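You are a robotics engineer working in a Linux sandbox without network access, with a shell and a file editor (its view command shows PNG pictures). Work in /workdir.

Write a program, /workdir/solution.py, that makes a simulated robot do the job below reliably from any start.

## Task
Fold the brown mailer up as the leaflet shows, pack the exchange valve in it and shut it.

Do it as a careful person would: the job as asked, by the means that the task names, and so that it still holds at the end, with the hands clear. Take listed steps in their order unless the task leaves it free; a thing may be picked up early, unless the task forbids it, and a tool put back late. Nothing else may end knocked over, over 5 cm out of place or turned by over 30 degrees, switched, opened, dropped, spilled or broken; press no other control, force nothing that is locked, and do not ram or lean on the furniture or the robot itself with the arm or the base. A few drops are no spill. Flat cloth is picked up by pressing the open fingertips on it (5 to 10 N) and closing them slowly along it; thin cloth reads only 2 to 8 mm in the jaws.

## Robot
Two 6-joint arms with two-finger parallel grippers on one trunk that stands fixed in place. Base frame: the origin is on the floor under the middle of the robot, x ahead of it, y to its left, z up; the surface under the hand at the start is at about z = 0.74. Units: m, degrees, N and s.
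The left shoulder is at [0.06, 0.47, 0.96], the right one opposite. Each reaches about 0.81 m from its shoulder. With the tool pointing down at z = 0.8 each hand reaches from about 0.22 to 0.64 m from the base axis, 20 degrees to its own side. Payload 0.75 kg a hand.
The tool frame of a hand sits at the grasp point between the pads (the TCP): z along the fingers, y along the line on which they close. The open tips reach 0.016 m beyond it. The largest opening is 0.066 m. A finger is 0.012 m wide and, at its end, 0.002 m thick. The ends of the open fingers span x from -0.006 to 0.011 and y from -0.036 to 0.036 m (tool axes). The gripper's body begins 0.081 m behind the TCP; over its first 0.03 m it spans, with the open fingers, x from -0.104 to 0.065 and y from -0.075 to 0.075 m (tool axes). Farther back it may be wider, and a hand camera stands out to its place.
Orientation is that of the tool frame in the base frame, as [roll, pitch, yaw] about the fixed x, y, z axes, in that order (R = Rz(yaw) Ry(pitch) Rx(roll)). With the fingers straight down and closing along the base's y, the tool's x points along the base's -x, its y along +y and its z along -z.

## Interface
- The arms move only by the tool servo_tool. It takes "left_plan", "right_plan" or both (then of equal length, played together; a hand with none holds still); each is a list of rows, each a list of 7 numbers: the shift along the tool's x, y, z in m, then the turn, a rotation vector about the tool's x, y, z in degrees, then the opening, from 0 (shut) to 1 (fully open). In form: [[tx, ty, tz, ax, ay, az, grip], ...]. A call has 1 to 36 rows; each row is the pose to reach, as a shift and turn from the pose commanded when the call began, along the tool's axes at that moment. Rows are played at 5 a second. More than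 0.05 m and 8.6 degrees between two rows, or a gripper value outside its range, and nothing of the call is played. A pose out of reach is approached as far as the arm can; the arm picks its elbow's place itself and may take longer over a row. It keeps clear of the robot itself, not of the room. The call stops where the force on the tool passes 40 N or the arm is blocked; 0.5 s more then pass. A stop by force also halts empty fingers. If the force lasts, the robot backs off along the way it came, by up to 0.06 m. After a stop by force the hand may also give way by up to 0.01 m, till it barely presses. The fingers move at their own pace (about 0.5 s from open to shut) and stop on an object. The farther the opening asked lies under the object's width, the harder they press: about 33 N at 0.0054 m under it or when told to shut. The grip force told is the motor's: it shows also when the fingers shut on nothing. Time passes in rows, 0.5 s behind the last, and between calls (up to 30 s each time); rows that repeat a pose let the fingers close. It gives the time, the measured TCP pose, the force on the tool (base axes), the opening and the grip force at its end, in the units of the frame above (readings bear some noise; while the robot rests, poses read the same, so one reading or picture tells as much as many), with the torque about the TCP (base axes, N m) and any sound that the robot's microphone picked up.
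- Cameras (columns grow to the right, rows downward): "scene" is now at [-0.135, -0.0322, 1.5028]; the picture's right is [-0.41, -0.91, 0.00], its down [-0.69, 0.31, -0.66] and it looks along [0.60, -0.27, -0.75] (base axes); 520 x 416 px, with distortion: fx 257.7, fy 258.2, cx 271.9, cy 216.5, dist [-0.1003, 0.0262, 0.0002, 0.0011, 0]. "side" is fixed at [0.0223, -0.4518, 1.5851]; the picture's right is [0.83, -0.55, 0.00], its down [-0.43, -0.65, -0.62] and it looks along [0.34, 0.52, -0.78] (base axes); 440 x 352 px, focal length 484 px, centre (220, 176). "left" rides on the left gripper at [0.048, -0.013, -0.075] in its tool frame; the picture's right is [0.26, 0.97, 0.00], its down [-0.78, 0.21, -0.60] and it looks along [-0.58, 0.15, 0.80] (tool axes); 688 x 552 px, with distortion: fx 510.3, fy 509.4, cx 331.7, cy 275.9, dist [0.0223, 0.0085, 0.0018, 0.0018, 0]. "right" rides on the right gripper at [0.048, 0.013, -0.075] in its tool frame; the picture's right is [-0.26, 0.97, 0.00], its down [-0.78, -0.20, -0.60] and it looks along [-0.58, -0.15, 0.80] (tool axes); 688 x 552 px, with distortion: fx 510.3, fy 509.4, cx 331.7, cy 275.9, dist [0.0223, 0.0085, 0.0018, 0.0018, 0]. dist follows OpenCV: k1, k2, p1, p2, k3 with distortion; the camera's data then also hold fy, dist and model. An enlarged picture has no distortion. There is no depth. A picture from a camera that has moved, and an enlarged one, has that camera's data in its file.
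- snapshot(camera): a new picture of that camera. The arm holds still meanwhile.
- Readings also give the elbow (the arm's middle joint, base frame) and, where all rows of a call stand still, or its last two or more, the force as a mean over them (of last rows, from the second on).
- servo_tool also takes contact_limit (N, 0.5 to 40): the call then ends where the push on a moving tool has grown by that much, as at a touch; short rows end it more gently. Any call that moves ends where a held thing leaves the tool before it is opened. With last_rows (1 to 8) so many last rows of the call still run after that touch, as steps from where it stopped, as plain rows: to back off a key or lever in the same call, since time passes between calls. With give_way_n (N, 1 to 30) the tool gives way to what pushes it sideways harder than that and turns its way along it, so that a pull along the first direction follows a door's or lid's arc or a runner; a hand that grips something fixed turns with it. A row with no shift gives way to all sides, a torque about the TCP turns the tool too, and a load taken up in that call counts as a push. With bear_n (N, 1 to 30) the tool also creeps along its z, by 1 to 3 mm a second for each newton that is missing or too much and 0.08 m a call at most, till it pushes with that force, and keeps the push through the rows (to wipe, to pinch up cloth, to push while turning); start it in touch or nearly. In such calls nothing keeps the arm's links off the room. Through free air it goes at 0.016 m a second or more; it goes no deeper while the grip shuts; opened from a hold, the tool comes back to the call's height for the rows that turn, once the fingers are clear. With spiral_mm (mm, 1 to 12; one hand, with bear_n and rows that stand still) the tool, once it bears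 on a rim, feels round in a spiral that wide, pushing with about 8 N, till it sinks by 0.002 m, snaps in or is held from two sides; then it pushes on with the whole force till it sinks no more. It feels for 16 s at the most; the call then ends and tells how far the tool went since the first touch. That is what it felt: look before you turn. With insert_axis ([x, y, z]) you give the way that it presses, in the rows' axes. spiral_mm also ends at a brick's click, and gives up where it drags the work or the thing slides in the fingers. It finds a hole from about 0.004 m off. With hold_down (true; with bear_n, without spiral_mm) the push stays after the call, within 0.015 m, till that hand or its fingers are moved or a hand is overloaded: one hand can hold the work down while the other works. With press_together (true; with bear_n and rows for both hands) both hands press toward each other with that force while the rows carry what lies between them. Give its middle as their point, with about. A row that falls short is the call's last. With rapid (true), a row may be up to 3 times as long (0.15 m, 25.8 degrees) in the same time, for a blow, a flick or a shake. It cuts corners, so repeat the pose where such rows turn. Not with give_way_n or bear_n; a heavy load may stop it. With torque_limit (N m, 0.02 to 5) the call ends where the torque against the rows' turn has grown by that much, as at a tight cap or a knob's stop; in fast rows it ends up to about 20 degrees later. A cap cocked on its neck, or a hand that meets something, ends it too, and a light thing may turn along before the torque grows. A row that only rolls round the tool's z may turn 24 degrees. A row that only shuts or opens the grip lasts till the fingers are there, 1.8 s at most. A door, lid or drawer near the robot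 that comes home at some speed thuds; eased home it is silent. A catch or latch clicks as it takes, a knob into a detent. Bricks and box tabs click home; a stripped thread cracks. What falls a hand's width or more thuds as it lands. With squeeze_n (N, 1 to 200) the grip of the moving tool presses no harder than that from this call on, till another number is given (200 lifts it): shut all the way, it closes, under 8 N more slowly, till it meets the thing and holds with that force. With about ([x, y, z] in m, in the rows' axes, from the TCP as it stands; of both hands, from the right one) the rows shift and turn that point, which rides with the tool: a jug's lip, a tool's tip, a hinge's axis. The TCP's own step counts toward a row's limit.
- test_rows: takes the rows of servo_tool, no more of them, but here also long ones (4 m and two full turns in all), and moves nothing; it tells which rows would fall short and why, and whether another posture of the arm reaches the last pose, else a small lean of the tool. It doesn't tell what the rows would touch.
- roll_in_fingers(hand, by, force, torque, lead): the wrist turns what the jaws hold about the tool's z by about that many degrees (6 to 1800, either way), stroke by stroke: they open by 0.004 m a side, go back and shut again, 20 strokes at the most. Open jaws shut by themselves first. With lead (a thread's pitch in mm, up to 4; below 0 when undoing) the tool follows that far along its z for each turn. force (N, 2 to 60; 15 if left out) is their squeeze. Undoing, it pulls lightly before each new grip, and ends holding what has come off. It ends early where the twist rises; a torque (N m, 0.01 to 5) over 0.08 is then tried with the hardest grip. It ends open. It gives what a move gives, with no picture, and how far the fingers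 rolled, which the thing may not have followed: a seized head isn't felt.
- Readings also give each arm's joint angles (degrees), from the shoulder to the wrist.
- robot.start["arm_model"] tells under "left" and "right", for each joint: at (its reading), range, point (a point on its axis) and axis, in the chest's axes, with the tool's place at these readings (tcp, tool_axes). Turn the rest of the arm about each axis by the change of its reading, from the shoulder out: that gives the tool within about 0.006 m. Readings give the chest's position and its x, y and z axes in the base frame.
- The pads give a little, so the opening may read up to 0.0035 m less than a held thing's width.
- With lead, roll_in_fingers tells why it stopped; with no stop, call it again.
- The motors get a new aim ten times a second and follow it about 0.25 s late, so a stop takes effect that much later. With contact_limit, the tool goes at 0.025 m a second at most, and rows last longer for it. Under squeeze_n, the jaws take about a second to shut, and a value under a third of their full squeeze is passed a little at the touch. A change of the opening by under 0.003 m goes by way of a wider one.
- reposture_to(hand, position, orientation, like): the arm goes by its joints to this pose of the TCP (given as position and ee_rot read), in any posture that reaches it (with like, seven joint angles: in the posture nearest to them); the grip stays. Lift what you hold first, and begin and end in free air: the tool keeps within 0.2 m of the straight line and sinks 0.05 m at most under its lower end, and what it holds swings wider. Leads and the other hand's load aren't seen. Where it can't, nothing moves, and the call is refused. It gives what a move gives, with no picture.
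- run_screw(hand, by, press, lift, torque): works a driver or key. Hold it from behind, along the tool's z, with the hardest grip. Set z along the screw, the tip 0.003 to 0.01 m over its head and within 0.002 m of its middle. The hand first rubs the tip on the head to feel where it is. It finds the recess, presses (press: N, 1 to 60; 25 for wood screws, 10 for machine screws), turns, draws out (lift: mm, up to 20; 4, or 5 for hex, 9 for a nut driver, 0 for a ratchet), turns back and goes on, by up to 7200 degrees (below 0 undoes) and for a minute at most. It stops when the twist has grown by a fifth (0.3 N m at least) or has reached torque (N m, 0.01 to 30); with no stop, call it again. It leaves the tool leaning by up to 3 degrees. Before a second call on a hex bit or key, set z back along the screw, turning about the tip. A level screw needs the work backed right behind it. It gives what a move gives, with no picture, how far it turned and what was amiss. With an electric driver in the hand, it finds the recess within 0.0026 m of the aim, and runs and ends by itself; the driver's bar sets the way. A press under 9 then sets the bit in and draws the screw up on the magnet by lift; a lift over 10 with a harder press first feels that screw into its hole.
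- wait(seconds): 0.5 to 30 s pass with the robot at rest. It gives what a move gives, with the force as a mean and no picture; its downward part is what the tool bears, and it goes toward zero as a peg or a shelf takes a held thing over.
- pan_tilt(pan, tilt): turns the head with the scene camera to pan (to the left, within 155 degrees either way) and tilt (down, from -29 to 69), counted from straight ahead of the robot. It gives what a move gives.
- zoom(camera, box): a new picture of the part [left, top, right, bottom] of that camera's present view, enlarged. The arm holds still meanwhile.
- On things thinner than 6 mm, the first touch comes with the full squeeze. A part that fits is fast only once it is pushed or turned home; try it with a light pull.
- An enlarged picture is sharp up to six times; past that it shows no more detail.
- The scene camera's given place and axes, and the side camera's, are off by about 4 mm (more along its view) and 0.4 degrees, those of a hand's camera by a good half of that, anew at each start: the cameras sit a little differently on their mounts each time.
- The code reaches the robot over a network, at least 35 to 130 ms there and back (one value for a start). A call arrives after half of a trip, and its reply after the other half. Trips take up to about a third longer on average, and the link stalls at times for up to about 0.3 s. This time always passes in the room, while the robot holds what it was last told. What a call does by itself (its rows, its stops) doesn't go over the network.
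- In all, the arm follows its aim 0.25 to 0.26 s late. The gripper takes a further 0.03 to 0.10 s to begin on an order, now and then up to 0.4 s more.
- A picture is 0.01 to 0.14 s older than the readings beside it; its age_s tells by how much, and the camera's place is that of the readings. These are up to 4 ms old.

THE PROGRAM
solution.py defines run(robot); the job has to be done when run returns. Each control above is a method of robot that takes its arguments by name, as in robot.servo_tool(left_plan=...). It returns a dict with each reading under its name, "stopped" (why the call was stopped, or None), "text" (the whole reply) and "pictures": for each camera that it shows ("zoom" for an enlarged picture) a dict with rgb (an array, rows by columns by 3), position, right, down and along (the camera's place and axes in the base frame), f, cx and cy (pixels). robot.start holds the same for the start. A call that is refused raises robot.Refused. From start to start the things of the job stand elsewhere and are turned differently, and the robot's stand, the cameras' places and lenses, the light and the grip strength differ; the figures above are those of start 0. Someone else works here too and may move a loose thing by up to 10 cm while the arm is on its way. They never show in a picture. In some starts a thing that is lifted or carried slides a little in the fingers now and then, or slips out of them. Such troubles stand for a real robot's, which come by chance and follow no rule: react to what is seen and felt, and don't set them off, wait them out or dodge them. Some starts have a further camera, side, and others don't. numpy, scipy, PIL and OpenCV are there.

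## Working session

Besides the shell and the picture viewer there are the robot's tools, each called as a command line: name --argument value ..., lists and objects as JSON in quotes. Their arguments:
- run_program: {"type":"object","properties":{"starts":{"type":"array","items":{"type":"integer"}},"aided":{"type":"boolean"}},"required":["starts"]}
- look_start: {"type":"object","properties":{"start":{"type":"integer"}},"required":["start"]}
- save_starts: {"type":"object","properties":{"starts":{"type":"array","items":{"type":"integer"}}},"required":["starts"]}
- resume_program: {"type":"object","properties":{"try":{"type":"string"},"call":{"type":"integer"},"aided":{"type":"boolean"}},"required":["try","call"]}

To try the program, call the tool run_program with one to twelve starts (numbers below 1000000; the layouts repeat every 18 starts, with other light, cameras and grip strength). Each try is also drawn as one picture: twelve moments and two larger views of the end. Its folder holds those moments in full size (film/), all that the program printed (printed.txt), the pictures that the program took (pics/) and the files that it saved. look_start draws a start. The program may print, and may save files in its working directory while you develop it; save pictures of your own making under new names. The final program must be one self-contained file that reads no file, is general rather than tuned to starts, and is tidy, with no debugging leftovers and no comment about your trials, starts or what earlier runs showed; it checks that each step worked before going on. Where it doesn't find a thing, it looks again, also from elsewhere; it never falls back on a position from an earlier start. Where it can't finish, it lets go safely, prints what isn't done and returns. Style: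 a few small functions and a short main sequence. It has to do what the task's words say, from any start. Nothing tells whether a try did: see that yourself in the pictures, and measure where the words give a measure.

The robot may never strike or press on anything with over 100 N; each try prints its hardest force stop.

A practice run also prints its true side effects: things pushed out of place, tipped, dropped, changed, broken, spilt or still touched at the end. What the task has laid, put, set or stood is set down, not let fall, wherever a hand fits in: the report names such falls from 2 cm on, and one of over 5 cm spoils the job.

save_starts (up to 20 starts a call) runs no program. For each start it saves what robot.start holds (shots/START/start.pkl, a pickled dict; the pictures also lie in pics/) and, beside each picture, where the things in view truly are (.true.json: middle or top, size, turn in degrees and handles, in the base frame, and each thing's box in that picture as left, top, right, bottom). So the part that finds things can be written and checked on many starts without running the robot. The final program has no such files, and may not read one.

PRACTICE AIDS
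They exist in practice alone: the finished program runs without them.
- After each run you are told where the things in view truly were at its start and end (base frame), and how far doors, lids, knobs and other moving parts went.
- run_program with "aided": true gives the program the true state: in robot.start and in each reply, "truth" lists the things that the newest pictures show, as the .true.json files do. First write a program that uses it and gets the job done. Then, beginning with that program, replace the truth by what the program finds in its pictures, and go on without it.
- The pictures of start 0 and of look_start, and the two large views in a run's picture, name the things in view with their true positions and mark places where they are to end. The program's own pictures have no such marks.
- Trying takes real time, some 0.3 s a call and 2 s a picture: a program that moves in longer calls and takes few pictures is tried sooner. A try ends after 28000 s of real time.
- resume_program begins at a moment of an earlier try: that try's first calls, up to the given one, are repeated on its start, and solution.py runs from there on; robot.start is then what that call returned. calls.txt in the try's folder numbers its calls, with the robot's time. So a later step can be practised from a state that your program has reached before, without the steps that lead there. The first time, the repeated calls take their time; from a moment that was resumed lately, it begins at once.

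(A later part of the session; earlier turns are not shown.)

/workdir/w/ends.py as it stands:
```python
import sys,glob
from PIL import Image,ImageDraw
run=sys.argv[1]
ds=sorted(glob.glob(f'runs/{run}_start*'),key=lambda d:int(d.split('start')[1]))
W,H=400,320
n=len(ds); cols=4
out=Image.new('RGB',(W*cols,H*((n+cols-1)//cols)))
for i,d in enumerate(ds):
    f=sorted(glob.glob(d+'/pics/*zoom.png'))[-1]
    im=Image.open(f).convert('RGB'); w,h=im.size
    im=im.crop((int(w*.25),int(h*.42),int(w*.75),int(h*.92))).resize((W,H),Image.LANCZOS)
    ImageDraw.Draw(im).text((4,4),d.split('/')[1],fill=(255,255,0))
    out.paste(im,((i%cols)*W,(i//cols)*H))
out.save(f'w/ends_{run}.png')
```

run_program --starts '[64,65,66,67,68,69,70,71]'

```text
start 64: the program ran to its end; ended at 959 s after 313 calls; force stops 0; side effects: none; picture: runs/086_start64/film.png
truly, at the start (base frame, m): brown mailer middle [0.323, -0.024, 0.741], turned -101.0 degrees; exchange valve middle [0.445, -0.252, 0.763], turned 21.0 degrees; brown mailer inside top [0.327, -0.025, 0.743], turned -101.0 degrees; brown mailer left front ear middle [0.262, 0.111, 0.741], turned to -0.0 degrees (shut 90.0, open 0.0); brown mailer left outer wall middle [0.348, 0.101, 0.741], turned to -0.0 degrees (shut 90.0, open 0.0); brown mailer front wall middle [0.237, -0.007, 0.741], turned to 0.0 degrees (shut 90.0, open 0.0); brown mailer left wall top middle [0.354, 0.132, 0.741], turned to 0.0 degrees (shut 90.0, open 0.0); brown mailer left inner wall middle [0.361, 0.164, 0.741], turned to 0.0 degrees (shut 90.0, open 0.0); brown mailer left back ear middle [0.432, 0.077, 0.741], turned to 0.0 degrees (shut 90.0, open 0.0); brown mailer right inner wall middle [0.285, -0.212, 0.741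], turned to 0.0 degrees (shut 90.0, open 0.0); brown mailer back wall middle [0.409, -0.042, 0.741], turned to -0.0 degrees (shut 90.0, open 0.0); brown mailer right wall top middle [0.291, -0.181, 0.741], turned to 0.0 degrees (shut 90.0, open 0.0); brown mailer right back ear middle [0.384, -0.16, 0.741], turned to 0.0 degrees (shut 90.0, open 0.0); brown mailer right outer wall middle [0.298, -0.149, 0.741], turned to -0.0 degrees (shut 90.0, open 0.0); brown mailer right front ear middle [0.214, -0.126, 0.741], turned to -0.0 degrees (shut 90.0, open 0.0); brown mailer right lid wing middle [0.474, -0.165, 0.741], turned to 0.0 degrees (shut 90.0, open 0.0)
truly, at the end (base frame, m): brown mailer middle [0.403, 0.0, 0.741], turned -93.0 degrees; exchange valve middle [0.406, 0.001, 0.766], turned 86.0 degrees; brown mailer inside top [0.407, 0.0, 0.743], turned -93.0 degrees; brown mailer left wall top middle [0.408, 0.095, 0.8], turned to 88.2 degrees (shut 90.0, open 0.0); brown mailer right wall top middle [0.398, -0.095, 0.8], turned to 85.8 degrees (shut 90.0, open 0.0); brown mailer left outer wall middle [0.408, 0.098, 0.771], turned to 89.5 degrees (shut 90.0, open 0.0); brown mailer right outer wall middle [0.398, -0.099, 0.771], turned to 89.5 degrees (shut 90.0, open 0.0); brown mailer left front ear middle [0.375, 0.097, 0.77], turned to 89.5 degrees (shut 90.0, open 0.0); brown mailer right front ear middle [0.365, -0.093, 0.77], turned to 89.5 degrees (shut 90.0, open 0.0); brown mailer left inner wall middle [0.408, 0.091, 0.771], turned to 91.1 degrees (shut 90.0, open 0.0); brown mailer left lid wing middle [0.408, 0.087, 0.776], turned to 90.5 degrees (shut 90.0, open 0.0); brown mailer right inner wall middle [0.398, -0.091, 0.771], turned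 to 93.5 degrees (shut 90.0, open 0.0); brown mailer right lid wing middle [0.398, -0.086, 0.776], turned to 93.1 degrees (shut 90.0, open 0.0); brown mailer right back ear middle [0.43, -0.097, 0.769], turned to 89.5 degrees (shut 90.0, open 0.0); brown mailer left back ear middle [0.44, 0.093, 0.769], turned to 89.5 degrees (shut 90.0, open 0.0); brown mailer lid middle [0.403, 0.0, 0.797], turned to 91.1 degrees (shut 90.0, open 0.0)
truly, parts that move: brown mailer left front ear turns from 90 (shut) to 0 (open) degrees: -0 at the start, -27.8 to 150 on the way, 89.5 at the end; brown mailer left outer wall turns from 90 (shut) to 0 (open) degrees: -0 at the start, -0 to 90.6 on the way, 89.5 at the end; brown mailer front wall turns from 90 (shut) to 0 (open) degrees: 0 at the start, 0 to 148.3 on the way, 89 at the end; brown mailer left wall top turns from 90 (shut) to 0 (open) degrees: 0 at the start, -0.1 to 98.8 on the way, 88.2 at the end; brown mailer left inner wall turns from 90 (shut) to 0 (open) degrees: 0 at the start, 0 to 99.9 on the way, 91.1 at the end; brown mailer left back ear turns from 90 (shut) to 0 (open) degrees: 0 at the start, -54.2 to 151.6 on the way, 89.5 at the end; brown mailer right inner wall turns from 90 (shut) to 0 (open) degrees: 0 at the start, -0.1 to 99.9 on the way, 93.5 at the end; brown mailer back wall turns from 90 (shut) to 0 (open) degrees: -0 at the start, -0 to 154.9 on the way, 91.3 at the end
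The mailer is folded, packed and shut.

start 65: the program ran to its end; ended at 1013 s after 328 calls; force stops 1, the hardest at 40 N; side effects: none; picture: runs/086_start65/film.png
truly, at the start (base frame, m): brown mailer middle [0.262, 0.213, 0.741], turned -87.0 degrees; exchange valve middle [0.441, -0.13, 0.763], turned -17.0 degrees; brown mailer inside top [0.266, 0.214, 0.743], turned -87.0 degrees; brown mailer left back ear middle [0.343, 0.339, 0.741], turned to 0.0 degrees (shut 90.0, open 0.0); brown mailer left lid wing middle [0.432, 0.331, 0.741], turned to 0.0 degrees (shut 90.0, open 0.0); brown mailer back wall middle [0.35, 0.218, 0.741], turned to -0.0 degrees (shut 90.0, open 0.0); brown mailer left outer wall middle [0.256, 0.341, 0.741], turned to -0.0 degrees (shut 90.0, open 0.0); brown mailer left wall top middle [0.254, 0.373, 0.741], turned to 0.0 degrees (shut 90.0, open 0.0); brown mailer lid middle [0.436, 0.222, 0.741], turned to -0.0 degrees (shut 90.0, open 0.0); brown mailer right inner wall middle [0.272, 0.022, 0.741], turned to 0.0 degrees (shut 90.0, open 0.0); brown mailer left inner wall middle [0.252, 0.405, 0.741], turned to 0.0 degrees (shut 90.0, open 0.0); brown mailer right wall top middle [0.27, 0.054, 0.741], turned to 0.0 degrees (shut 90.0, open 0.0); brown mailer right outer wall middle [0.268, 0.086, 0.741], turned to -0.0 degrees (shut 90.0, open 0.0); brown mailer right back ear middle [0.355, 0.097, 0.741], turned to 0.0 degrees (shut 90.0, open 0.0); brown mailer tuck flap middle [0.519, 0.226, 0.741], turned to -0.0 degrees (shut 90.0, open 0.0); brown mailer left front ear middle [0.169, 0.33, 0.741], turned to -0.0 degrees (shut 90.0, open 0.0)
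truly, at the end (base frame, m): brown mailer middle [0.411, -0.006, 0.741], turned -93.0 degrees; exchange valve middle [0.417, -0.004, 0.766], turned -95.0 degrees; brown mailer inside top [0.415, -0.006, 0.743], turned -93.0 degrees; brown mailer left wall top middle [0.417, 0.089, 0.799], turned to 93.0 degrees (shut 90.0, open 0.0); brown mailer right wall top middle [0.405, -0.101, 0.8], turned to 85.4 degrees (shut 90.0, open 0.0); brown mailer left outer wall middle [0.417, 0.093, 0.771], turned to 89.5 degrees (shut 90.0, open 0.0); brown mailer left front ear middle [0.383, 0.091, 0.77], turned to 89.5 degrees (shut 90.0, open 0.0); brown mailer right outer wall middle [0.405, -0.104, 0.771], turned to 89.5 degrees (shut 90.0, open 0.0); brown mailer right front ear middle [0.371, -0.099, 0.77], turned to 89.5 degrees (shut 90.0, open 0.0); brown mailer left inner wall middle [0.417, 0.086, 0.771], turned to 86.3 degrees (shut 90.0, open 0.0); brown mailer left lid wing middle [0.416, 0.08, 0.776], turned to 91.7 degrees (shut 90.0, open 0.0); brown mailer right inner wall middle [0.405, -0.097, 0.772], turned to 93.9 degrees (shut 90.0, open 0.0); brown mailer right lid wing middle [0.406, -0.092, 0.776], turned to 91.5 degrees (shut 90.0, open 0.0); brown mailer left back ear middle [0.449, 0.087, 0.769], turned to 89.5 degrees (shut 90.0, open 0.0); brown mailer right back ear middle [0.437, -0.103, 0.769], turned to 89.5 degrees (shut 90.0, open 0.0); brown mailer lid middle [0.412, -0.006, 0.797], turned to 91.3 degrees (shut 90.0, open 0.0)
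truly, parts that move: brown mailer left back ear turns from 90 (shut) to 0 (open) degrees: 0 at the start, -60.7 to 155.7 on the way, 89.5 at the end; brown mailer left lid wing turns from 90 (shut) to 0 (open) degrees: 0 at the start, -16.5 to 155.2 on the way, 91.7 at the end; brown mailer back wall turns from 90 (shut) to 0 (open) degrees: -0 at the start, -0 to 156.8 on the way, 91.3 at the end; brown mailer left outer wall turns from 90 (shut) to 0 (open) degrees: -0 at the start, -0 to 90.6 on the way, 89.5 at the end; brown mailer left wall top turns from 90 (shut) to 0 (open) degrees: 0 at the start, 0 to 98.7 on the way, 93 at the end; brown mailer lid turns from 90 (shut) to 0 (open) degrees: -0 at the start, -5.6 to 91.3 on the way, 91.3 at the end; brown mailer right inner wall turns from 90 (shut) to 0 (open) degrees: 0 at the start, 0 to 109.4 on the way, 93.9 at the end; brown mailer left inner wall turns from 90 (shut) to 0 (open) degrees: 0 at the start, 0 to 96.7 on the way, 86.3 at the end
roll the left side into its slots: a move was stopped (stopped in row 3 (right hand): the force on the tool passed its limit at 40 N (the readings are from after the stop); the commanded pose is now the measured one)
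The mailer is folded, packed and shut.

start 66: the program ran to its end; ended at 1042 s after 334 calls; force stops 0; side effects: none; picture: runs/086_start66/film.png
truly, at the start (base frame, m): brown mailer middle [0.252, 0.181, 0.741], turned -104.0 degrees; exchange valve middle [0.503, -0.156, 0.763], turned -174.0 degrees; brown mailer inside top [0.256, 0.18, 0.743], turned -104.0 degrees; brown mailer left back ear middle [0.365, 0.278, 0.741], turned to 0.0 degrees (shut 90.0, open 0.0); brown mailer back wall middle [0.338, 0.16, 0.741], turned to -0.0 degrees (shut 90.0, open 0.0); brown mailer left outer wall middle [0.282, 0.305, 0.741], turned to -0.0 degrees (shut 90.0, open 0.0); brown mailer left lid wing middle [0.448, 0.245, 0.741], turned to 0.0 degrees (shut 90.0, open 0.0); brown mailer left wall top middle [0.29, 0.337, 0.741], turned to 0.0 degrees (shut 90.0, open 0.0); brown mailer lid middle [0.422, 0.14, 0.741], turned to -0.0 degrees (shut 90.0, open 0.0); brown mailer left inner wall middle [0.297, 0.367, 0.741], turned to 0.0 degrees (shut 90.0, open 0.0); brown mailer left front ear middle [0.196, 0.319, 0.741], turned to -0.0 degrees (shut 90.0, open 0.0); brown mailer front wall middle [0.167, 0.202, 0.741], turned to 0.0 degrees (shut 90.0, open 0.0); brown mailer right back ear middle [0.308, 0.043, 0.741], turned to 0.0 degrees (shut 90.0, open 0.0); brown mailer right inner wall middle [0.207, -0.005, 0.741], turned to 0.0 degrees (shut 90.0, open 0.0); brown mailer right wall top middle [0.214, 0.026, 0.741], turned to 0.0 degrees (shut 90.0, open 0.0); brown mailer tuck flap middle [0.502, 0.121, 0.741], turned to -0.0 degrees (shut 90.0, open 0.0)
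truly, at the end (base frame, m): brown mailer middle [0.408, -0.01, 0.741], turned -92.0 degrees; exchange valve middle [0.412, -0.012, 0.766], turned -92.0 degrees; brown mailer inside top [0.412, -0.01, 0.743], turned -92.0 degrees; brown mailer left wall top middle [0.411, 0.085, 0.8], turned to 85.3 degrees (shut 90.0, open 0.0); brown mailer right wall top middle [0.405, -0.105, 0.8], turned to 87.6 degrees (shut 90.0, open 0.0); brown mailer left outer wall middle [0.411, 0.088, 0.771], turned to 89.5 degrees (shut 90.0, open 0.0); brown mailer right outer wall middle [0.405, -0.109, 0.771], turned to 89.5 degrees (shut 90.0, open 0.0); brown mailer left front ear middle [0.378, 0.086, 0.77], turned to 89.5 degrees (shut 90.0, open 0.0); brown mailer left inner wall middle [0.411, 0.081, 0.772], turned to 94.0 degrees (shut 90.0, open 0.0); brown mailer left lid wing middle [0.411, 0.077, 0.776], turned to 89.7 degrees (shut 90.0, open 0.0); brown mailer right inner wall middle [0.405, -0.102, 0.771], turned to 91.6 degrees (shut 90.0, open 0.0); brown mailer right lid wing middle [0.405, -0.096, 0.776], turned to 93.3 degrees (shut 90.0, open 0.0); brown mailer right back ear middle [0.437, -0.106, 0.769], turned to 89.5 degrees (shut 90.0, open 0.0); brown mailer left back ear middle [0.443, 0.084, 0.769], turned to 89.5 degrees (shut 90.0, open 0.0); brown mailer lid middle [0.408, -0.01, 0.797], turned to 91.1 degrees (shut 90.0, open 0.0); brown mailer front wall middle [0.348, -0.008, 0.77], turned to 89.0 degrees (shut 90.0, open 0.0)
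truly, parts that move: brown mailer left back ear turns from 90 (shut) to 0 (open) degrees: 0 at the start, -38 to 150.1 on the way, 89.5 at the end; brown mailer back wall turns from 90 (shut) to 0 (open) degrees: -0 at the start, -0 to 150.5 on the way, 91.3 at the end; brown mailer left outer wall turns from 90 (shut) to 0 (open) degrees: -0 at the start, -0 to 91 on the way, 89.5 at the end; brown mailer left lid wing turns from 90 (shut) to 0 (open) degrees: 0 at the start, -13.2 to 153.6 on the way, 89.7 at the end; brown mailer left wall top turns from 90 (shut) to 0 (open) degrees: 0 at the start, -0.2 to 94.1 on the way, 85.3 at the end; brown mailer lid turns from 90 (shut) to 0 (open) degrees: -0 at the start, -0 to 91.1 on the way, 91.1 at the end; brown mailer left inner wall turns from 90 (shut) to 0 (open) degrees: 0 at the start, 0 to 109.5 on the way, 94 at the end; brown mailer left front ear turns from 90 (shut) to 0 (open) degrees: -0 at the start, -29.6 to 151.9 on the way, 89.5 at the end
The mailer is folded, packed and shut.

start 67: the program ran to its end; ended at 1056 s after 336 calls; force stops 1, the hardest at 40 N; side effects: none; picture: runs/086_start67/film.png
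truly, at the start (base frame, m): brown mailer middle [0.303, 0.164, 0.741], turned -111.0 degrees; exchange valve middle [0.426, -0.125, 0.763], turned -109.0 degrees; brown mailer inside top [0.307, 0.162, 0.743], turned -111.0 degrees; brown mailer right inner wall middle [0.234, -0.015, 0.741], turned to 0.0 degrees (shut 90.0, open 0.0); brown mailer right wall top middle [0.245, 0.015, 0.741], turned to 0.0 degrees (shut 90.0, open 0.0); brown mailer right back ear middle [0.34, 0.019, 0.741], turned to 0.0 degrees (shut 90.0, open 0.0); brown mailer right outer wall middle [0.257, 0.045, 0.741], turned to -0.0 degrees (shut 90.0, open 0.0); brown mailer left outer wall middle [0.35, 0.282, 0.741], turned to -0.0 degrees (shut 90.0, open 0.0); brown mailer left back ear middle [0.428, 0.245, 0.741], turned to 0.0 degrees (shut 90.0, open 0.0); brown mailer left wall top middle [0.361, 0.313, 0.741], turned to 0.0 degrees (shut 90.0, open 0.0); brown mailer back wall middle [0.385, 0.132, 0.741], turned to -0.0 degrees (shut 90.0, open 0.0); brown mailer left front ear middle [0.266, 0.308, 0.741], turned to -0.0 degrees (shut 90.0, open 0.0); brown mailer right lid wing middle [0.428, -0.001, 0.741], turned to 0.0 degrees (shut 90.0, open 0.0); brown mailer left inner wall middle [0.373, 0.342, 0.741], turned to 0.0 degrees (shut 90.0, open 0.0); brown mailer front wall middle [0.222, 0.195, 0.741], turned to 0.0 degrees (shut 90.0, open 0.0); brown mailer left lid wing middle [0.506, 0.201, 0.741], turned to 0.0 degrees (shut 90.0, open 0.0)
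truly, at the end (base frame, m): brown mailer middle [0.398, -0.005, 0.741], turned -94.0 degrees; exchange valve middle [0.403, -0.005, 0.766], turned -95.0 degrees; brown mailer inside top [0.402, -0.005, 0.743], turned -94.0 degrees; brown mailer left wall top middle [0.404, 0.09, 0.8], turned to 87.6 degrees (shut 90.0, open 0.0); brown mailer right wall top middle [0.391, -0.1, 0.8], turned to 89.5 degrees (shut 90.0, open 0.0); brown mailer left outer wall middle [0.404, 0.093, 0.771], turned to 89.5 degrees (shut 90.0, open 0.0); brown mailer left front ear middle [0.371, 0.092, 0.77], turned to 89.5 degrees (shut 90.0, open 0.0); brown mailer right outer wall middle [0.391, -0.103, 0.771], turned to 89.5 degrees (shut 90.0, open 0.0); brown mailer left inner wall middle [0.404, 0.086, 0.771], turned to 91.7 degrees (shut 90.0, open 0.0); brown mailer left lid wing middle [0.404, 0.081, 0.776], turned to 92.0 degrees (shut 90.0, open 0.0); brown mailer right inner wall middle [0.391, -0.096, 0.771], turned to 89.8 degrees (shut 90.0, open 0.0); brown mailer right lid wing middle [0.392, -0.091, 0.776], turned to 93.2 degrees (shut 90.0, open 0.0); brown mailer right back ear middle [0.423, -0.102, 0.769], turned to 89.5 degrees (shut 90.0, open 0.0); brown mailer left back ear middle [0.437, 0.088, 0.769], turned to 89.5 degrees (shut 90.0, open 0.0); brown mailer lid middle [0.398, -0.005, 0.797], turned to 91.3 degrees (shut 90.0, open 0.0); brown mailer front wall middle [0.338, -0.001, 0.77], turned to 89.0 degrees (shut 90.0, open 0.0)
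truly, parts that move: brown mailer right inner wall turns from 90 (shut) to 0 (open) degrees: 0 at the start, 0 to 109.4 on the way, 89.8 at the end; brown mailer right wall top turns from 90 (shut) to 0 (open) degrees: 0 at the start, -1.6 to 98.5 on the way, 89.5 at the end; brown mailer right back ear turns from 90 (shut) to 0 (open) degrees: 0 at the start, -59.9 to 154.6 on the way, 89.5 at the end; brown mailer right outer wall turns from 90 (shut) to 0 (open) degrees: -0 at the start, -0.2 to 90.7 on the way, 89.5 at the end; brown mailer left outer wall turns from 90 (shut) to 0 (open) degrees: -0 at the start, -0 to 90.5 on the way, 89.5 at the end; brown mailer left back ear turns from 90 (shut) to 0 (open) degrees: 0 at the start, -59.9 to 153.6 on the way, 89.5 at the end; brown mailer left wall top turns from 90 (shut) to 0 (open) degrees: 0 at the start, -0.1 to 98.7 on the way, 87.6 at the end; brown mailer back wall turns from 90 (shut) to 0 (open) degrees: -0 at the start, -0 to 156.6 on the way, 91.3 at the end
roll the left side into its slots: a move was stopped (stopped in row 5 (right hand): the force on the tool passed its limit at 40 N (the readings are from after the stop); the commanded pose is now the measured one)
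roll the left side into its slots: a joint of the left arm would reach its end
The mailer is folded, packed and shut.

start 68: the program ran to its end; ended at 939 s after 301 calls; force stops 0; side effects: none; picture: runs/086_start68/film.png
truly, at the start (base frame, m): brown mailer middle [0.3, -0.049, 0.741], turned -99.0 degrees; exchange valve middle [0.498, -0.265, 0.763], turned -148.0 degrees; brown mailer inside top [0.304, -0.05, 0.743], turned -99.0 degrees; brown mailer right back ear middle [0.366, -0.183, 0.741], turned to 0.0 degrees (shut 90.0, open 0.0); brown mailer right inner wall middle [0.269, -0.238, 0.741], turned to 0.0 degrees (shut 90.0, open 0.0); brown mailer right wall top middle [0.274, -0.207, 0.741], turned to 0.0 degrees (shut 90.0, open 0.0); brown mailer left outer wall middle [0.321, 0.077, 0.741], turned to -0.0 degrees (shut 90.0, open 0.0); brown mailer right outer wall middle [0.28, -0.175, 0.741], turned to -0.0 degrees (shut 90.0, open 0.0); brown mailer left front ear middle [0.235, 0.084, 0.741], turned to -0.0 degrees (shut 90.0, open 0.0); brown mailer left wall top middle [0.326, 0.109, 0.741], turned to 0.0 degrees (shut 90.0, open 0.0); brown mailer right lid wing middle [0.456, -0.185, 0.741], turned to 0.0 degrees (shut 90.0, open 0.0); brown mailer front wall middle [0.214, -0.035, 0.741], turned to 0.0 degrees (shut 90.0, open 0.0); brown mailer left inner wall middle [0.332, 0.14, 0.741], turned to 0.0 degrees (shut 90.0, open 0.0); brown mailer left back ear middle [0.406, 0.056, 0.741], turned to 0.0 degrees (shut 90.0, open 0.0); brown mailer back wall middle [0.387, -0.063, 0.741], turned to -0.0 degrees (shut 90.0, open 0.0); brown mailer right front ear middle [0.195, -0.154, 0.741], turned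 to -0.0 degrees (shut 90.0, open 0.0)
truly, at the end (base frame, m): brown mailer middle [0.412, 0.001, 0.741], turned -92.0 degrees; exchange valve middle [0.419, 0.001, 0.766], turned -94.0 degrees; brown mailer inside top [0.416, 0.001, 0.743], turned -92.0 degrees; brown mailer left wall top middle [0.417, 0.096, 0.8], turned to 86.3 degrees (shut 90.0, open 0.0); brown mailer right wall top middle [0.408, -0.094, 0.8], turned to 88.1 degrees (shut 90.0, open 0.0); brown mailer left outer wall middle [0.417, 0.1, 0.771], turned to 89.5 degrees (shut 90.0, open 0.0); brown mailer left front ear middle [0.383, 0.098, 0.77], turned to 89.5 degrees (shut 90.0, open 0.0); brown mailer right outer wall middle [0.408, -0.097, 0.771], turned to 89.5 degrees (shut 90.0, open 0.0); brown mailer left inner wall middle [0.416, 0.092, 0.771], turned to 93.0 degrees (shut 90.0, open 0.0); brown mailer left lid wing middle [0.416, 0.088, 0.776], turned to 89.3 degrees (shut 90.0, open 0.0); brown mailer right front ear middle [0.375, -0.092, 0.77], turned to 89.5 degrees (shut 90.0, open 0.0); brown mailer right inner wall middle [0.408, -0.09, 0.771], turned to 91.2 degrees (shut 90.0, open 0.0); brown mailer right lid wing middle [0.409, -0.085, 0.776], turned to 91.0 degrees (shut 90.0, open 0.0); brown mailer left back ear middle [0.449, 0.095, 0.769], turned to 89.5 degrees (shut 90.0, open 0.0); brown mailer right back ear middle [0.441, -0.095, 0.769], turned to 89.5 degrees (shut 90.0, open 0.0); brown mailer lid middle [0.413, 0.001, 0.797], turned to 91.1 degrees (shut 90.0, open 0.0)
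truly, parts that move: brown mailer right back ear turns from 90 (shut) to 0 (open) degrees: 0 at the start, -55 to 153.3 on the way, 89.5 at the end; brown mailer right inner wall turns from 90 (shut) to 0 (open) degrees: 0 at the start, -0.1 to 110.7 on the way, 91.2 at the end; brown mailer right wall top turns from 90 (shut) to 0 (open) degrees: 0 at the start, -1.5 to 98.6 on the way, 88.1 at the end; brown mailer left outer wall turns from 90 (shut) to 0 (open) degrees: -0 at the start, -0 to 90.5 on the way, 89.5 at the end; brown mailer right outer wall turns from 90 (shut) to 0 (open) degrees: -0 at the start, -0 to 90.6 on the way, 89.5 at the end; brown mailer left front ear turns from 90 (shut) to 0 (open) degrees: -0 at the start, -28 to 149.8 on the way, 89.5 at the end; brown mailer left wall top turns from 90 (shut) to 0 (open) degrees: 0 at the start, -0.1 to 99.1 on the way, 86.3 at the end; brown mailer right lid wing turns from 90 (shut) to 0 (open) degrees: 0 at the start, 0 to 156 on the way, 91 at the end
The mailer is folded, packed and shut.

start 69: the program ran to its end; ended at 925 s after 300 calls; force stops 0; side effects: none; picture: runs/086_start69/film.png
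truly, at the start (base frame, m): brown mailer middle [0.295, 0.089, 0.741], turned -109.0 degrees; exchange valve middle [0.386, -0.307, 0.763], turned 80.0 degrees; brown mailer inside top [0.299, 0.087, 0.743], turned -109.0 degrees; brown mailer back wall middle [0.378, 0.06, 0.741], turned to -0.0 degrees (shut 90.0, open 0.0); brown mailer left outer wall middle [0.336, 0.209, 0.741], turned to -0.0 degrees (shut 90.0, open 0.0); brown mailer left back ear middle [0.416, 0.175, 0.741], turned to 0.0 degrees (shut 90.0, open 0.0); brown mailer front wall middle [0.212, 0.117, 0.741], turned to 0.0 degrees (shut 90.0, open 0.0); brown mailer left wall top middle [0.346, 0.24, 0.741], turned to 0.0 degrees (shut 90.0, open 0.0); brown mailer left front ear middle [0.251, 0.231, 0.741], turned to -0.0 degrees (shut 90.0, open 0.0); brown mailer left inner wall middle [0.356, 0.27, 0.741], turned to 0.0 degrees (shut 90.0, open 0.0); brown mailer lid middle [0.46, 0.033, 0.741], turned to -0.0 degrees (shut 90.0, open 0.0); brown mailer left lid wing middle [0.496, 0.135, 0.741], turned to 0.0 degrees (shut 90.0, open 0.0); brown mailer right outer wall middle [0.254, -0.032, 0.741], turned to -0.0 degrees (shut 90.0, open 0.0); brown mailer right back ear middle [0.338, -0.054, 0.741], turned to 0.0 degrees (shut 90.0, open 0.0); brown mailer right inner wall middle [0.234, -0.093, 0.741], turned to 0.0 degrees (shut 90.0, open 0.0); brown mailer right wall top middle [0.244, -0.063, 0.741], turned to 0.0 degrees (shut 90.0, open 0.0)
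truly, at the end (base frame, m): brown mailer middle [0.407, 0.008, 0.741], turned -91.0 degrees; exchange valve middle [0.41, 0.008, 0.766], turned 90.0 degrees; brown mailer inside top [0.411, 0.008, 0.743], turned -91.0 degrees; brown mailer left wall top middle [0.409, 0.103, 0.8], turned to 86.2 degrees (shut 90.0, open 0.0); brown mailer right wall top middle [0.405, -0.087, 0.8], turned to 87.2 degrees (shut 90.0, open 0.0); brown mailer left outer wall middle [0.409, 0.107, 0.771], turned to 89.5 degrees (shut 90.0, open 0.0); brown mailer left front ear middle [0.374, 0.104, 0.77], turned to 89.5 degrees (shut 90.0, open 0.0); brown mailer right outer wall middle [0.405, -0.09, 0.771], turned to 89.5 degrees (shut 90.0, open 0.0); brown mailer left inner wall middle [0.408, 0.1, 0.771], turned to 93.0 degrees (shut 90.0, open 0.0); brown mailer right front ear middle [0.37, -0.086, 0.77], turned to 89.5 degrees (shut 90.0, open 0.0); brown mailer left lid wing middle [0.409, 0.095, 0.776], turned to 90.7 degrees (shut 90.0, open 0.0); brown mailer right inner wall middle [0.405, -0.083, 0.771], turned to 92.1 degrees (shut 90.0, open 0.0); brown mailer right lid wing middle [0.405, -0.078, 0.776], turned to 91.4 degrees (shut 90.0, open 0.0); brown mailer left back ear middle [0.441, 0.103, 0.769], turned to 89.5 degrees (shut 90.0, open 0.0); brown mailer right back ear middle [0.437, -0.088, 0.769], turned to 89.5 degrees (shut 90.0, open 0.0); brown mailer lid middle [0.407, 0.008, 0.797], turned to 91.3 degrees (shut 90.0, open 0.0)
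truly, parts that move: brown mailer back wall turns from 90 (shut) to 0 (open) degrees: -0 at the start, -0 to 156.5 on the way, 91.3 at the end; brown mailer left outer wall turns from 90 (shut) to 0 (open) degrees: -0 at the start, -0 to 90.6 on the way, 89.5 at the end; brown mailer left back ear turns from 90 (shut) to 0 (open) degrees: 0 at the start, -59.6 to 154.1 on the way, 89.5 at the end; brown mailer front wall turns from 90 (shut) to 0 (open) degrees: 0 at the start, 0 to 150.4 on the way, 87.1 at the end; brown mailer left wall top turns from 90 (shut) to 0 (open) degrees: 0 at the start, -0.1 to 98.9 on the way, 86.2 at the end; brown mailer left front ear turns from 90 (shut) to 0 (open) degrees: -0 at the start, -36.2 to 151.6 on the way, 89.5 at the end; brown mailer left inner wall turns from 90 (shut) to 0 (open) degrees: 0 at the start, 0 to 109.7 on the way, 93 at the end; brown mailer lid turns from 90 (shut) to 0 (open) degrees: -0 at the start, -5.1 to 91.3 on the way, 91.3 at the end
The mailer is folded, packed and shut.

start 70: the program ran to its end; ended at 972 s after 321 calls; force stops 0; side effects: none; picture: runs/086_start70/film.png
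truly, at the start (base frame, m): brown mailer middle [0.396, 0.105, 0.741], turned -59.0 degrees; exchange valve middle [0.577, -0.202, 0.763], turned 105.0 degrees; brown mailer inside top [0.399, 0.107, 0.743], turned -59.0 degrees; brown mailer left back ear middle [0.407, 0.253, 0.741], turned to 0.0 degrees (shut 90.0, open 0.0); brown mailer left outer wall middle [0.33, 0.214, 0.741], turned to -0.0 degrees (shut 90.0, open 0.0); brown mailer left wall top middle [0.313, 0.241, 0.741], turned to 0.0 degrees (shut 90.0, open 0.0); brown mailer left inner wall middle [0.296, 0.268, 0.741], turned to 0.0 degrees (shut 90.0, open 0.0); brown mailer left lid wing middle [0.489, 0.289, 0.741], turned to 0.0 degrees (shut 90.0, open 0.0); brown mailer back wall middle [0.471, 0.151, 0.741], turned to -0.0 degrees (shut 90.0, open 0.0); brown mailer right front ear middle [0.385, -0.044, 0.741], turned to -0.0 degrees (shut 90.0, open 0.0); brown mailer left front ear middle [0.259, 0.163, 0.741], turned to -0.0 degrees (shut 90.0, open 0.0); brown mailer lid middle [0.545, 0.196, 0.741], turned to -0.0 degrees (shut 90.0, open 0.0); brown mailer front wall middle [0.321, 0.059, 0.741], turned to 0.0 degrees (shut 90.0, open 0.0); brown mailer right inner wall middle [0.496, -0.059, 0.741], turned to 0.0 degrees (shut 90.0, open 0.0); brown mailer right wall top middle [0.479, -0.032, 0.741], turned to 0.0 degrees (shut 90.0, open 0.0); brown mailer right outer wall middle [0.462, -0.004, 0.741], turned to -0.0 degrees (shut 90.0, open 0.0)
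truly, at the end (base frame, m): brown mailer middle [0.404, -0.006, 0.741], turned -94.0 degrees; exchange valve middle [0.41, -0.006, 0.766], turned 84.0 degrees; brown mailer inside top [0.408, -0.007, 0.743], turned -94.0 degrees; brown mailer left wall top middle [0.411, 0.089, 0.799], turned to 92.7 degrees (shut 90.0, open 0.0); brown mailer right wall top middle [0.398, -0.101, 0.8], turned to 87.7 degrees (shut 90.0, open 0.0); brown mailer left outer wall middle [0.412, 0.092, 0.771], turned to 89.5 degrees (shut 90.0, open 0.0); brown mailer left front ear middle [0.378, 0.091, 0.77], turned to 89.5 degrees (shut 90.0, open 0.0); brown mailer right outer wall middle [0.397, -0.105, 0.771], turned to 89.5 degrees (shut 90.0, open 0.0); brown mailer left inner wall middle [0.411, 0.085, 0.771], turned to 86.6 degrees (shut 90.0, open 0.0); brown mailer left lid wing middle [0.411, 0.08, 0.776], turned to 92.2 degrees (shut 90.0, open 0.0); brown mailer right front ear middle [0.364, -0.099, 0.77], turned to 89.5 degrees (shut 90.0, open 0.0); brown mailer right inner wall middle [0.398, -0.098, 0.771], turned to 91.6 degrees (shut 90.0, open 0.0); brown mailer left back ear middle [0.444, 0.086, 0.769], turned to 89.5 degrees (shut 90.0, open 0.0); brown mailer right lid wing middle [0.398, -0.092, 0.776], turned to 92.3 degrees (shut 90.0, open 0.0); brown mailer right back ear middle [0.43, -0.104, 0.769], turned to 89.5 degrees (shut 90.0, open 0.0); brown mailer lid middle [0.405, -0.006, 0.797], turned to 91.1 degrees (shut 90.0, open 0.0)
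truly, parts that move: brown mailer left back ear turns from 90 (shut) to 0 (open) degrees: 0 at the start, -66.6 to 155 on the way, 89.5 at the end; brown mailer left outer wall turns from 90 (shut) to 0 (open) degrees: -0 at the start, -0 to 90.6 on the way, 89.5 at the end; brown mailer left wall top turns from 90 (shut) to 0 (open) degrees: 0 at the start, 0 to 98.9 on the way, 92.7 at the end; brown mailer left inner wall turns from 90 (shut) to 0 (open) degrees: 0 at the start, 0 to 110.2 on the way, 86.6 at the end; brown mailer left lid wing turns from 90 (shut) to 0 (open) degrees: 0 at the start, -16.8 to 156.3 on the way, 92.2 at the end; brown mailer back wall turns from 90 (shut) to 0 (open) degrees: -0 at the start, -0 to 158.7 on the way, 91.3 at the end; brown mailer right front ear turns from 90 (shut) to 0 (open) degrees: -0 at the start, -30.2 to 151.5 on the way, 89.5 at the end; brown mailer left front ear turns from 90 (shut) to 0 (open) degrees: -0 at the start, -30.2 to 155 on the way, 89.5 at the end
The mailer is folded, packed and shut.

start 71: the program ran to its end; ended at 921 s after 307 calls; force stops 0; side effects: none; picture: runs/086_start71/film.png
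truly, at the start (base frame, m): brown mailer middle [0.281, 0.025, 0.741], turned -84.0 degrees; exchange valve middle [0.452, -0.28, 0.763], turned -82.0 degrees; brown mailer inside top [0.285, 0.026, 0.743], turned -84.0 degrees; brown mailer back wall middle [0.369, 0.034, 0.741], turned to -0.0 degrees (shut 90.0, open 0.0); brown mailer left back ear middle [0.355, 0.155, 0.741], turned to 0.0 degrees (shut 90.0, open 0.0); brown mailer lid middle [0.454, 0.043, 0.741], turned to -0.0 degrees (shut 90.0, open 0.0); brown mailer left outer wall middle [0.268, 0.152, 0.741], turned to -0.0 degrees (shut 90.0, open 0.0); brown mailer left lid wing middle [0.444, 0.151, 0.741], turned to 0.0 degrees (shut 90.0, open 0.0); brown mailer right inner wall middle [0.301, -0.165, 0.741], turned to 0.0 degrees (shut 90.0, open 0.0); brown mailer left wall top middle [0.264, 0.184, 0.741], turned to 0.0 degrees (shut 90.0, open 0.0); brown mailer right back ear middle [0.38, -0.086, 0.741], turned to 0.0 degrees (shut 90.0, open 0.0); brown mailer right wall top middle [0.297, -0.134, 0.741], turned to 0.0 degrees (shut 90.0, open 0.0); brown mailer front wall middle [0.194, 0.016, 0.741], turned to 0.0 degrees (shut 90.0, open 0.0); brown mailer right lid wing middle [0.467, -0.064, 0.741], turned to 0.0 degrees (shut 90.0, open 0.0); brown mailer right outer wall middle [0.294, -0.102, 0.741], turned to -0.0 degrees (shut 90.0, open 0.0); brown mailer left inner wall middle [0.261, 0.216, 0.741], turned to 0.0 degrees (shut 90.0, open 0.0)
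truly, at the end (base frame, m): brown mailer middle [0.404, 0.006, 0.741], turned -92.0 degrees; exchange valve middle [0.41, 0.007, 0.766], turned -92.0 degrees; brown mailer inside top [0.408, 0.006, 0.743], turned -92.0 degrees; brown mailer right wall top middle [0.401, -0.089, 0.8], turned to 87.8 degrees (shut 90.0, open 0.0); brown mailer left wall top middle [0.407, 0.101, 0.799], turned to 93.2 degrees (shut 90.0, open 0.0); brown mailer right outer wall middle [0.401, -0.092, 0.771], turned to 89.5 degrees (shut 90.0, open 0.0); brown mailer left outer wall middle [0.407, 0.105, 0.771], turned to 89.5 degrees (shut 90.0, open 0.0); brown mailer left front ear middle [0.374, 0.103, 0.77], turned to 89.5 degrees (shut 90.0, open 0.0); brown mailer right front ear middle [0.367, -0.088, 0.77], turned to 89.5 degrees (shut 90.0, open 0.0); brown mailer right inner wall middle [0.401, -0.085, 0.771], turned to 91.5 degrees (shut 90.0, open 0.0); brown mailer right lid wing middle [0.401, -0.08, 0.776], turned to 91.8 degrees (shut 90.0, open 0.0); brown mailer left inner wall middle [0.407, 0.098, 0.771], turned to 86.1 degrees (shut 90.0, open 0.0); brown mailer left lid wing middle [0.407, 0.092, 0.776], turned to 92.4 degrees (shut 90.0, open 0.0); brown mailer right back ear middle [0.433, -0.09, 0.769], turned to 89.5 degrees (shut 90.0, open 0.0); brown mailer left back ear middle [0.439, 0.1, 0.769], turned to 89.5 degrees (shut 90.0, open 0.0); brown mailer lid middle [0.404, 0.006, 0.797], turned to 91.1 degrees (shut 90.0, open 0.0)
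truly, parts that move: brown mailer back wall turns from 90 (shut) to 0 (open) degrees: -0 at the start, -0 to 155.5 on the way, 91.3 at the end; brown mailer left back ear turns from 90 (shut) to 0 (open) degrees: 0 at the start, -56.4 to 152.2 on the way, 89.5 at the end; brown mailer lid turns from 90 (shut) to 0 (open) degrees: -0 at the start, -4.3 to 91.1 on the way, 91.1 at the end; brown mailer left outer wall turns from 90 (shut) to 0 (open) degrees: -0 at the start, -0 to 90.5 on the way, 89.5 at the end; brown mailer left lid wing turns from 90 (shut) to 0 (open) degrees: 0 at the start, -16.9 to 156.8 on the way, 92.4 at the end; brown mailer right inner wall turns from 90 (shut) to 0 (open) degrees: 0 at the start, 0 to 100.6 on the way, 91.5 at the end; brown mailer left wall top turns from 90 (shut) to 0 (open) degrees: 0 at the start, 0 to 99.3 on the way, 93.2 at the end; brown mailer right back ear turns from 90 (shut) to 0 (open) degrees: 0 at the start, -56.4 to 153.7 on the way, 89.5 at the end
pack the valve: the right hand has missed its grip
The mailer is folded, packed and shut.
```

```bash
cd /workdir && cmp solution.py final_085.py
python w/ends.py 086; for s in 085_start58 086_start65 086_start67; do echo $s; awk '$2>440 && $2<640 {printf "%s:%s:%s ", $1,$2,substr($4,1,2)}' runs/$s/calls.txt; echo; done
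```

```text
085_start58
156:440.7:se 157:443.1:se 158:449.0:se 159:452.2:se 160:455.6:se 161:455.6:zo 162:460.2:re 163:464.6:se 164:465.6:re 165:468.7:se 166:471.1:se 167:477.0:se 168:480.2:se 169:483.6:se 170:483.6:zo 171:488.7:re 172:493.1:se 173:497.2:re 174:505.1:se 175:509.6:se 176:514.0:re 177:518.7:se 178:523.1:se 179:525.3:se 180:532.9:wa 181:536.9:se 182:540.5:se 183:540.6:zo 184:545.2:re 185:549.6:se 186:553.4:re 187:557.0:se 188:562.7:se 189:563.9:se 190:565.0:se 191:566.2:se 192:567.4:se 193:568.6:se 194:572.5:se 195:574.9:se 196:578.3:se 197:580.7:se 198:587.3:se 199:590.5:se 200:594.1:se 201:594.2:zo 202:600.9:re 203:605.3:se 204:609.1:re 205:612.3:se 206:614.7:se 207:620.6:se 208:623.8:se 209:627.2:se 210:627.3:zo 211:632.3:re 212:636.7:se 213:637.6:re 
086_start65
159:444.2:se 160:447.4:se 161:450.8:se 162:450.9:zo 163:454.9:re 164:459.4:se 165:460.2:re 166:463.7:se 167:466.1:se 168:472.0:se 169:475.2:se 170:478.6:se 171:478.7:zo 172:483.0:re 173:487.5:se 174:491.6:re 175:499.4:se 176:500.6:se 177:505.3:se 178:506.4:re 179:511.4:se 180:514.4:re 181:514.5:zo 182:520.6:re 183:525.0:se 184:526.1:re 185:533.9:se 186:538.5:se 187:542.7:re 188:547.3:se 189:551.7:se 190:553.9:se 191:561.5:wa 192:565.5:se 193:569.2:se 194:569.3:zo 195:573.5:re 196:577.9:se 197:581.9:re 198:585.4:se 199:591.0:se 200:592.3:se 201:593.5:se 202:594.7:se 203:595.9:se 204:597.3:se 205:600.7:se 206:603.1:se 207:609.8:se 208:613.0:se 209:616.6:se 210:616.7:zo 211:622.6:re 212:627.0:se 213:630.9:re 214:634.1:se 215:636.6:se 
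086_start67
159:445.7:wa 160:449.3:se 161:452.9:se 162:453.1:zo 163:458.5:re 164:462.9:se 165:467.0:re 166:470.2:se 167:472.6:se 168:478.4:se 169:481.7:se 170:485.1:se 171:485.2:zo 172:489.6:re 173:494.1:se 174:494.9:re 175:498.2:se 176:500.6:se 177:506.4:se 178:509.7:se 179:513.1:se 180:513.2:zo 181:517.1:re 182:521.6:se 183:525.9:re 184:533.8:se 185:535.4:se 186:540.0:se 187:541.0:re 188:546.0:se 189:549.0:re 190:549.1:zo 191:555.4:re 192:559.8:se 193:560.8:re 194:568.6:se 195:573.3:se 196:577.4:re 197:582.0:se 198:586.4:se 199:588.6:se 200:596.3:wa 201:600.3:se 202:604.0:se 203:604.1:zo 204:608.5:re 205:612.9:se 206:616.9:re 207:618.6:re 208:623.6:se 209:626.7:re 210:626.8:zo 211:632.8:re 212:637.3:se 213:638.9:re 
```

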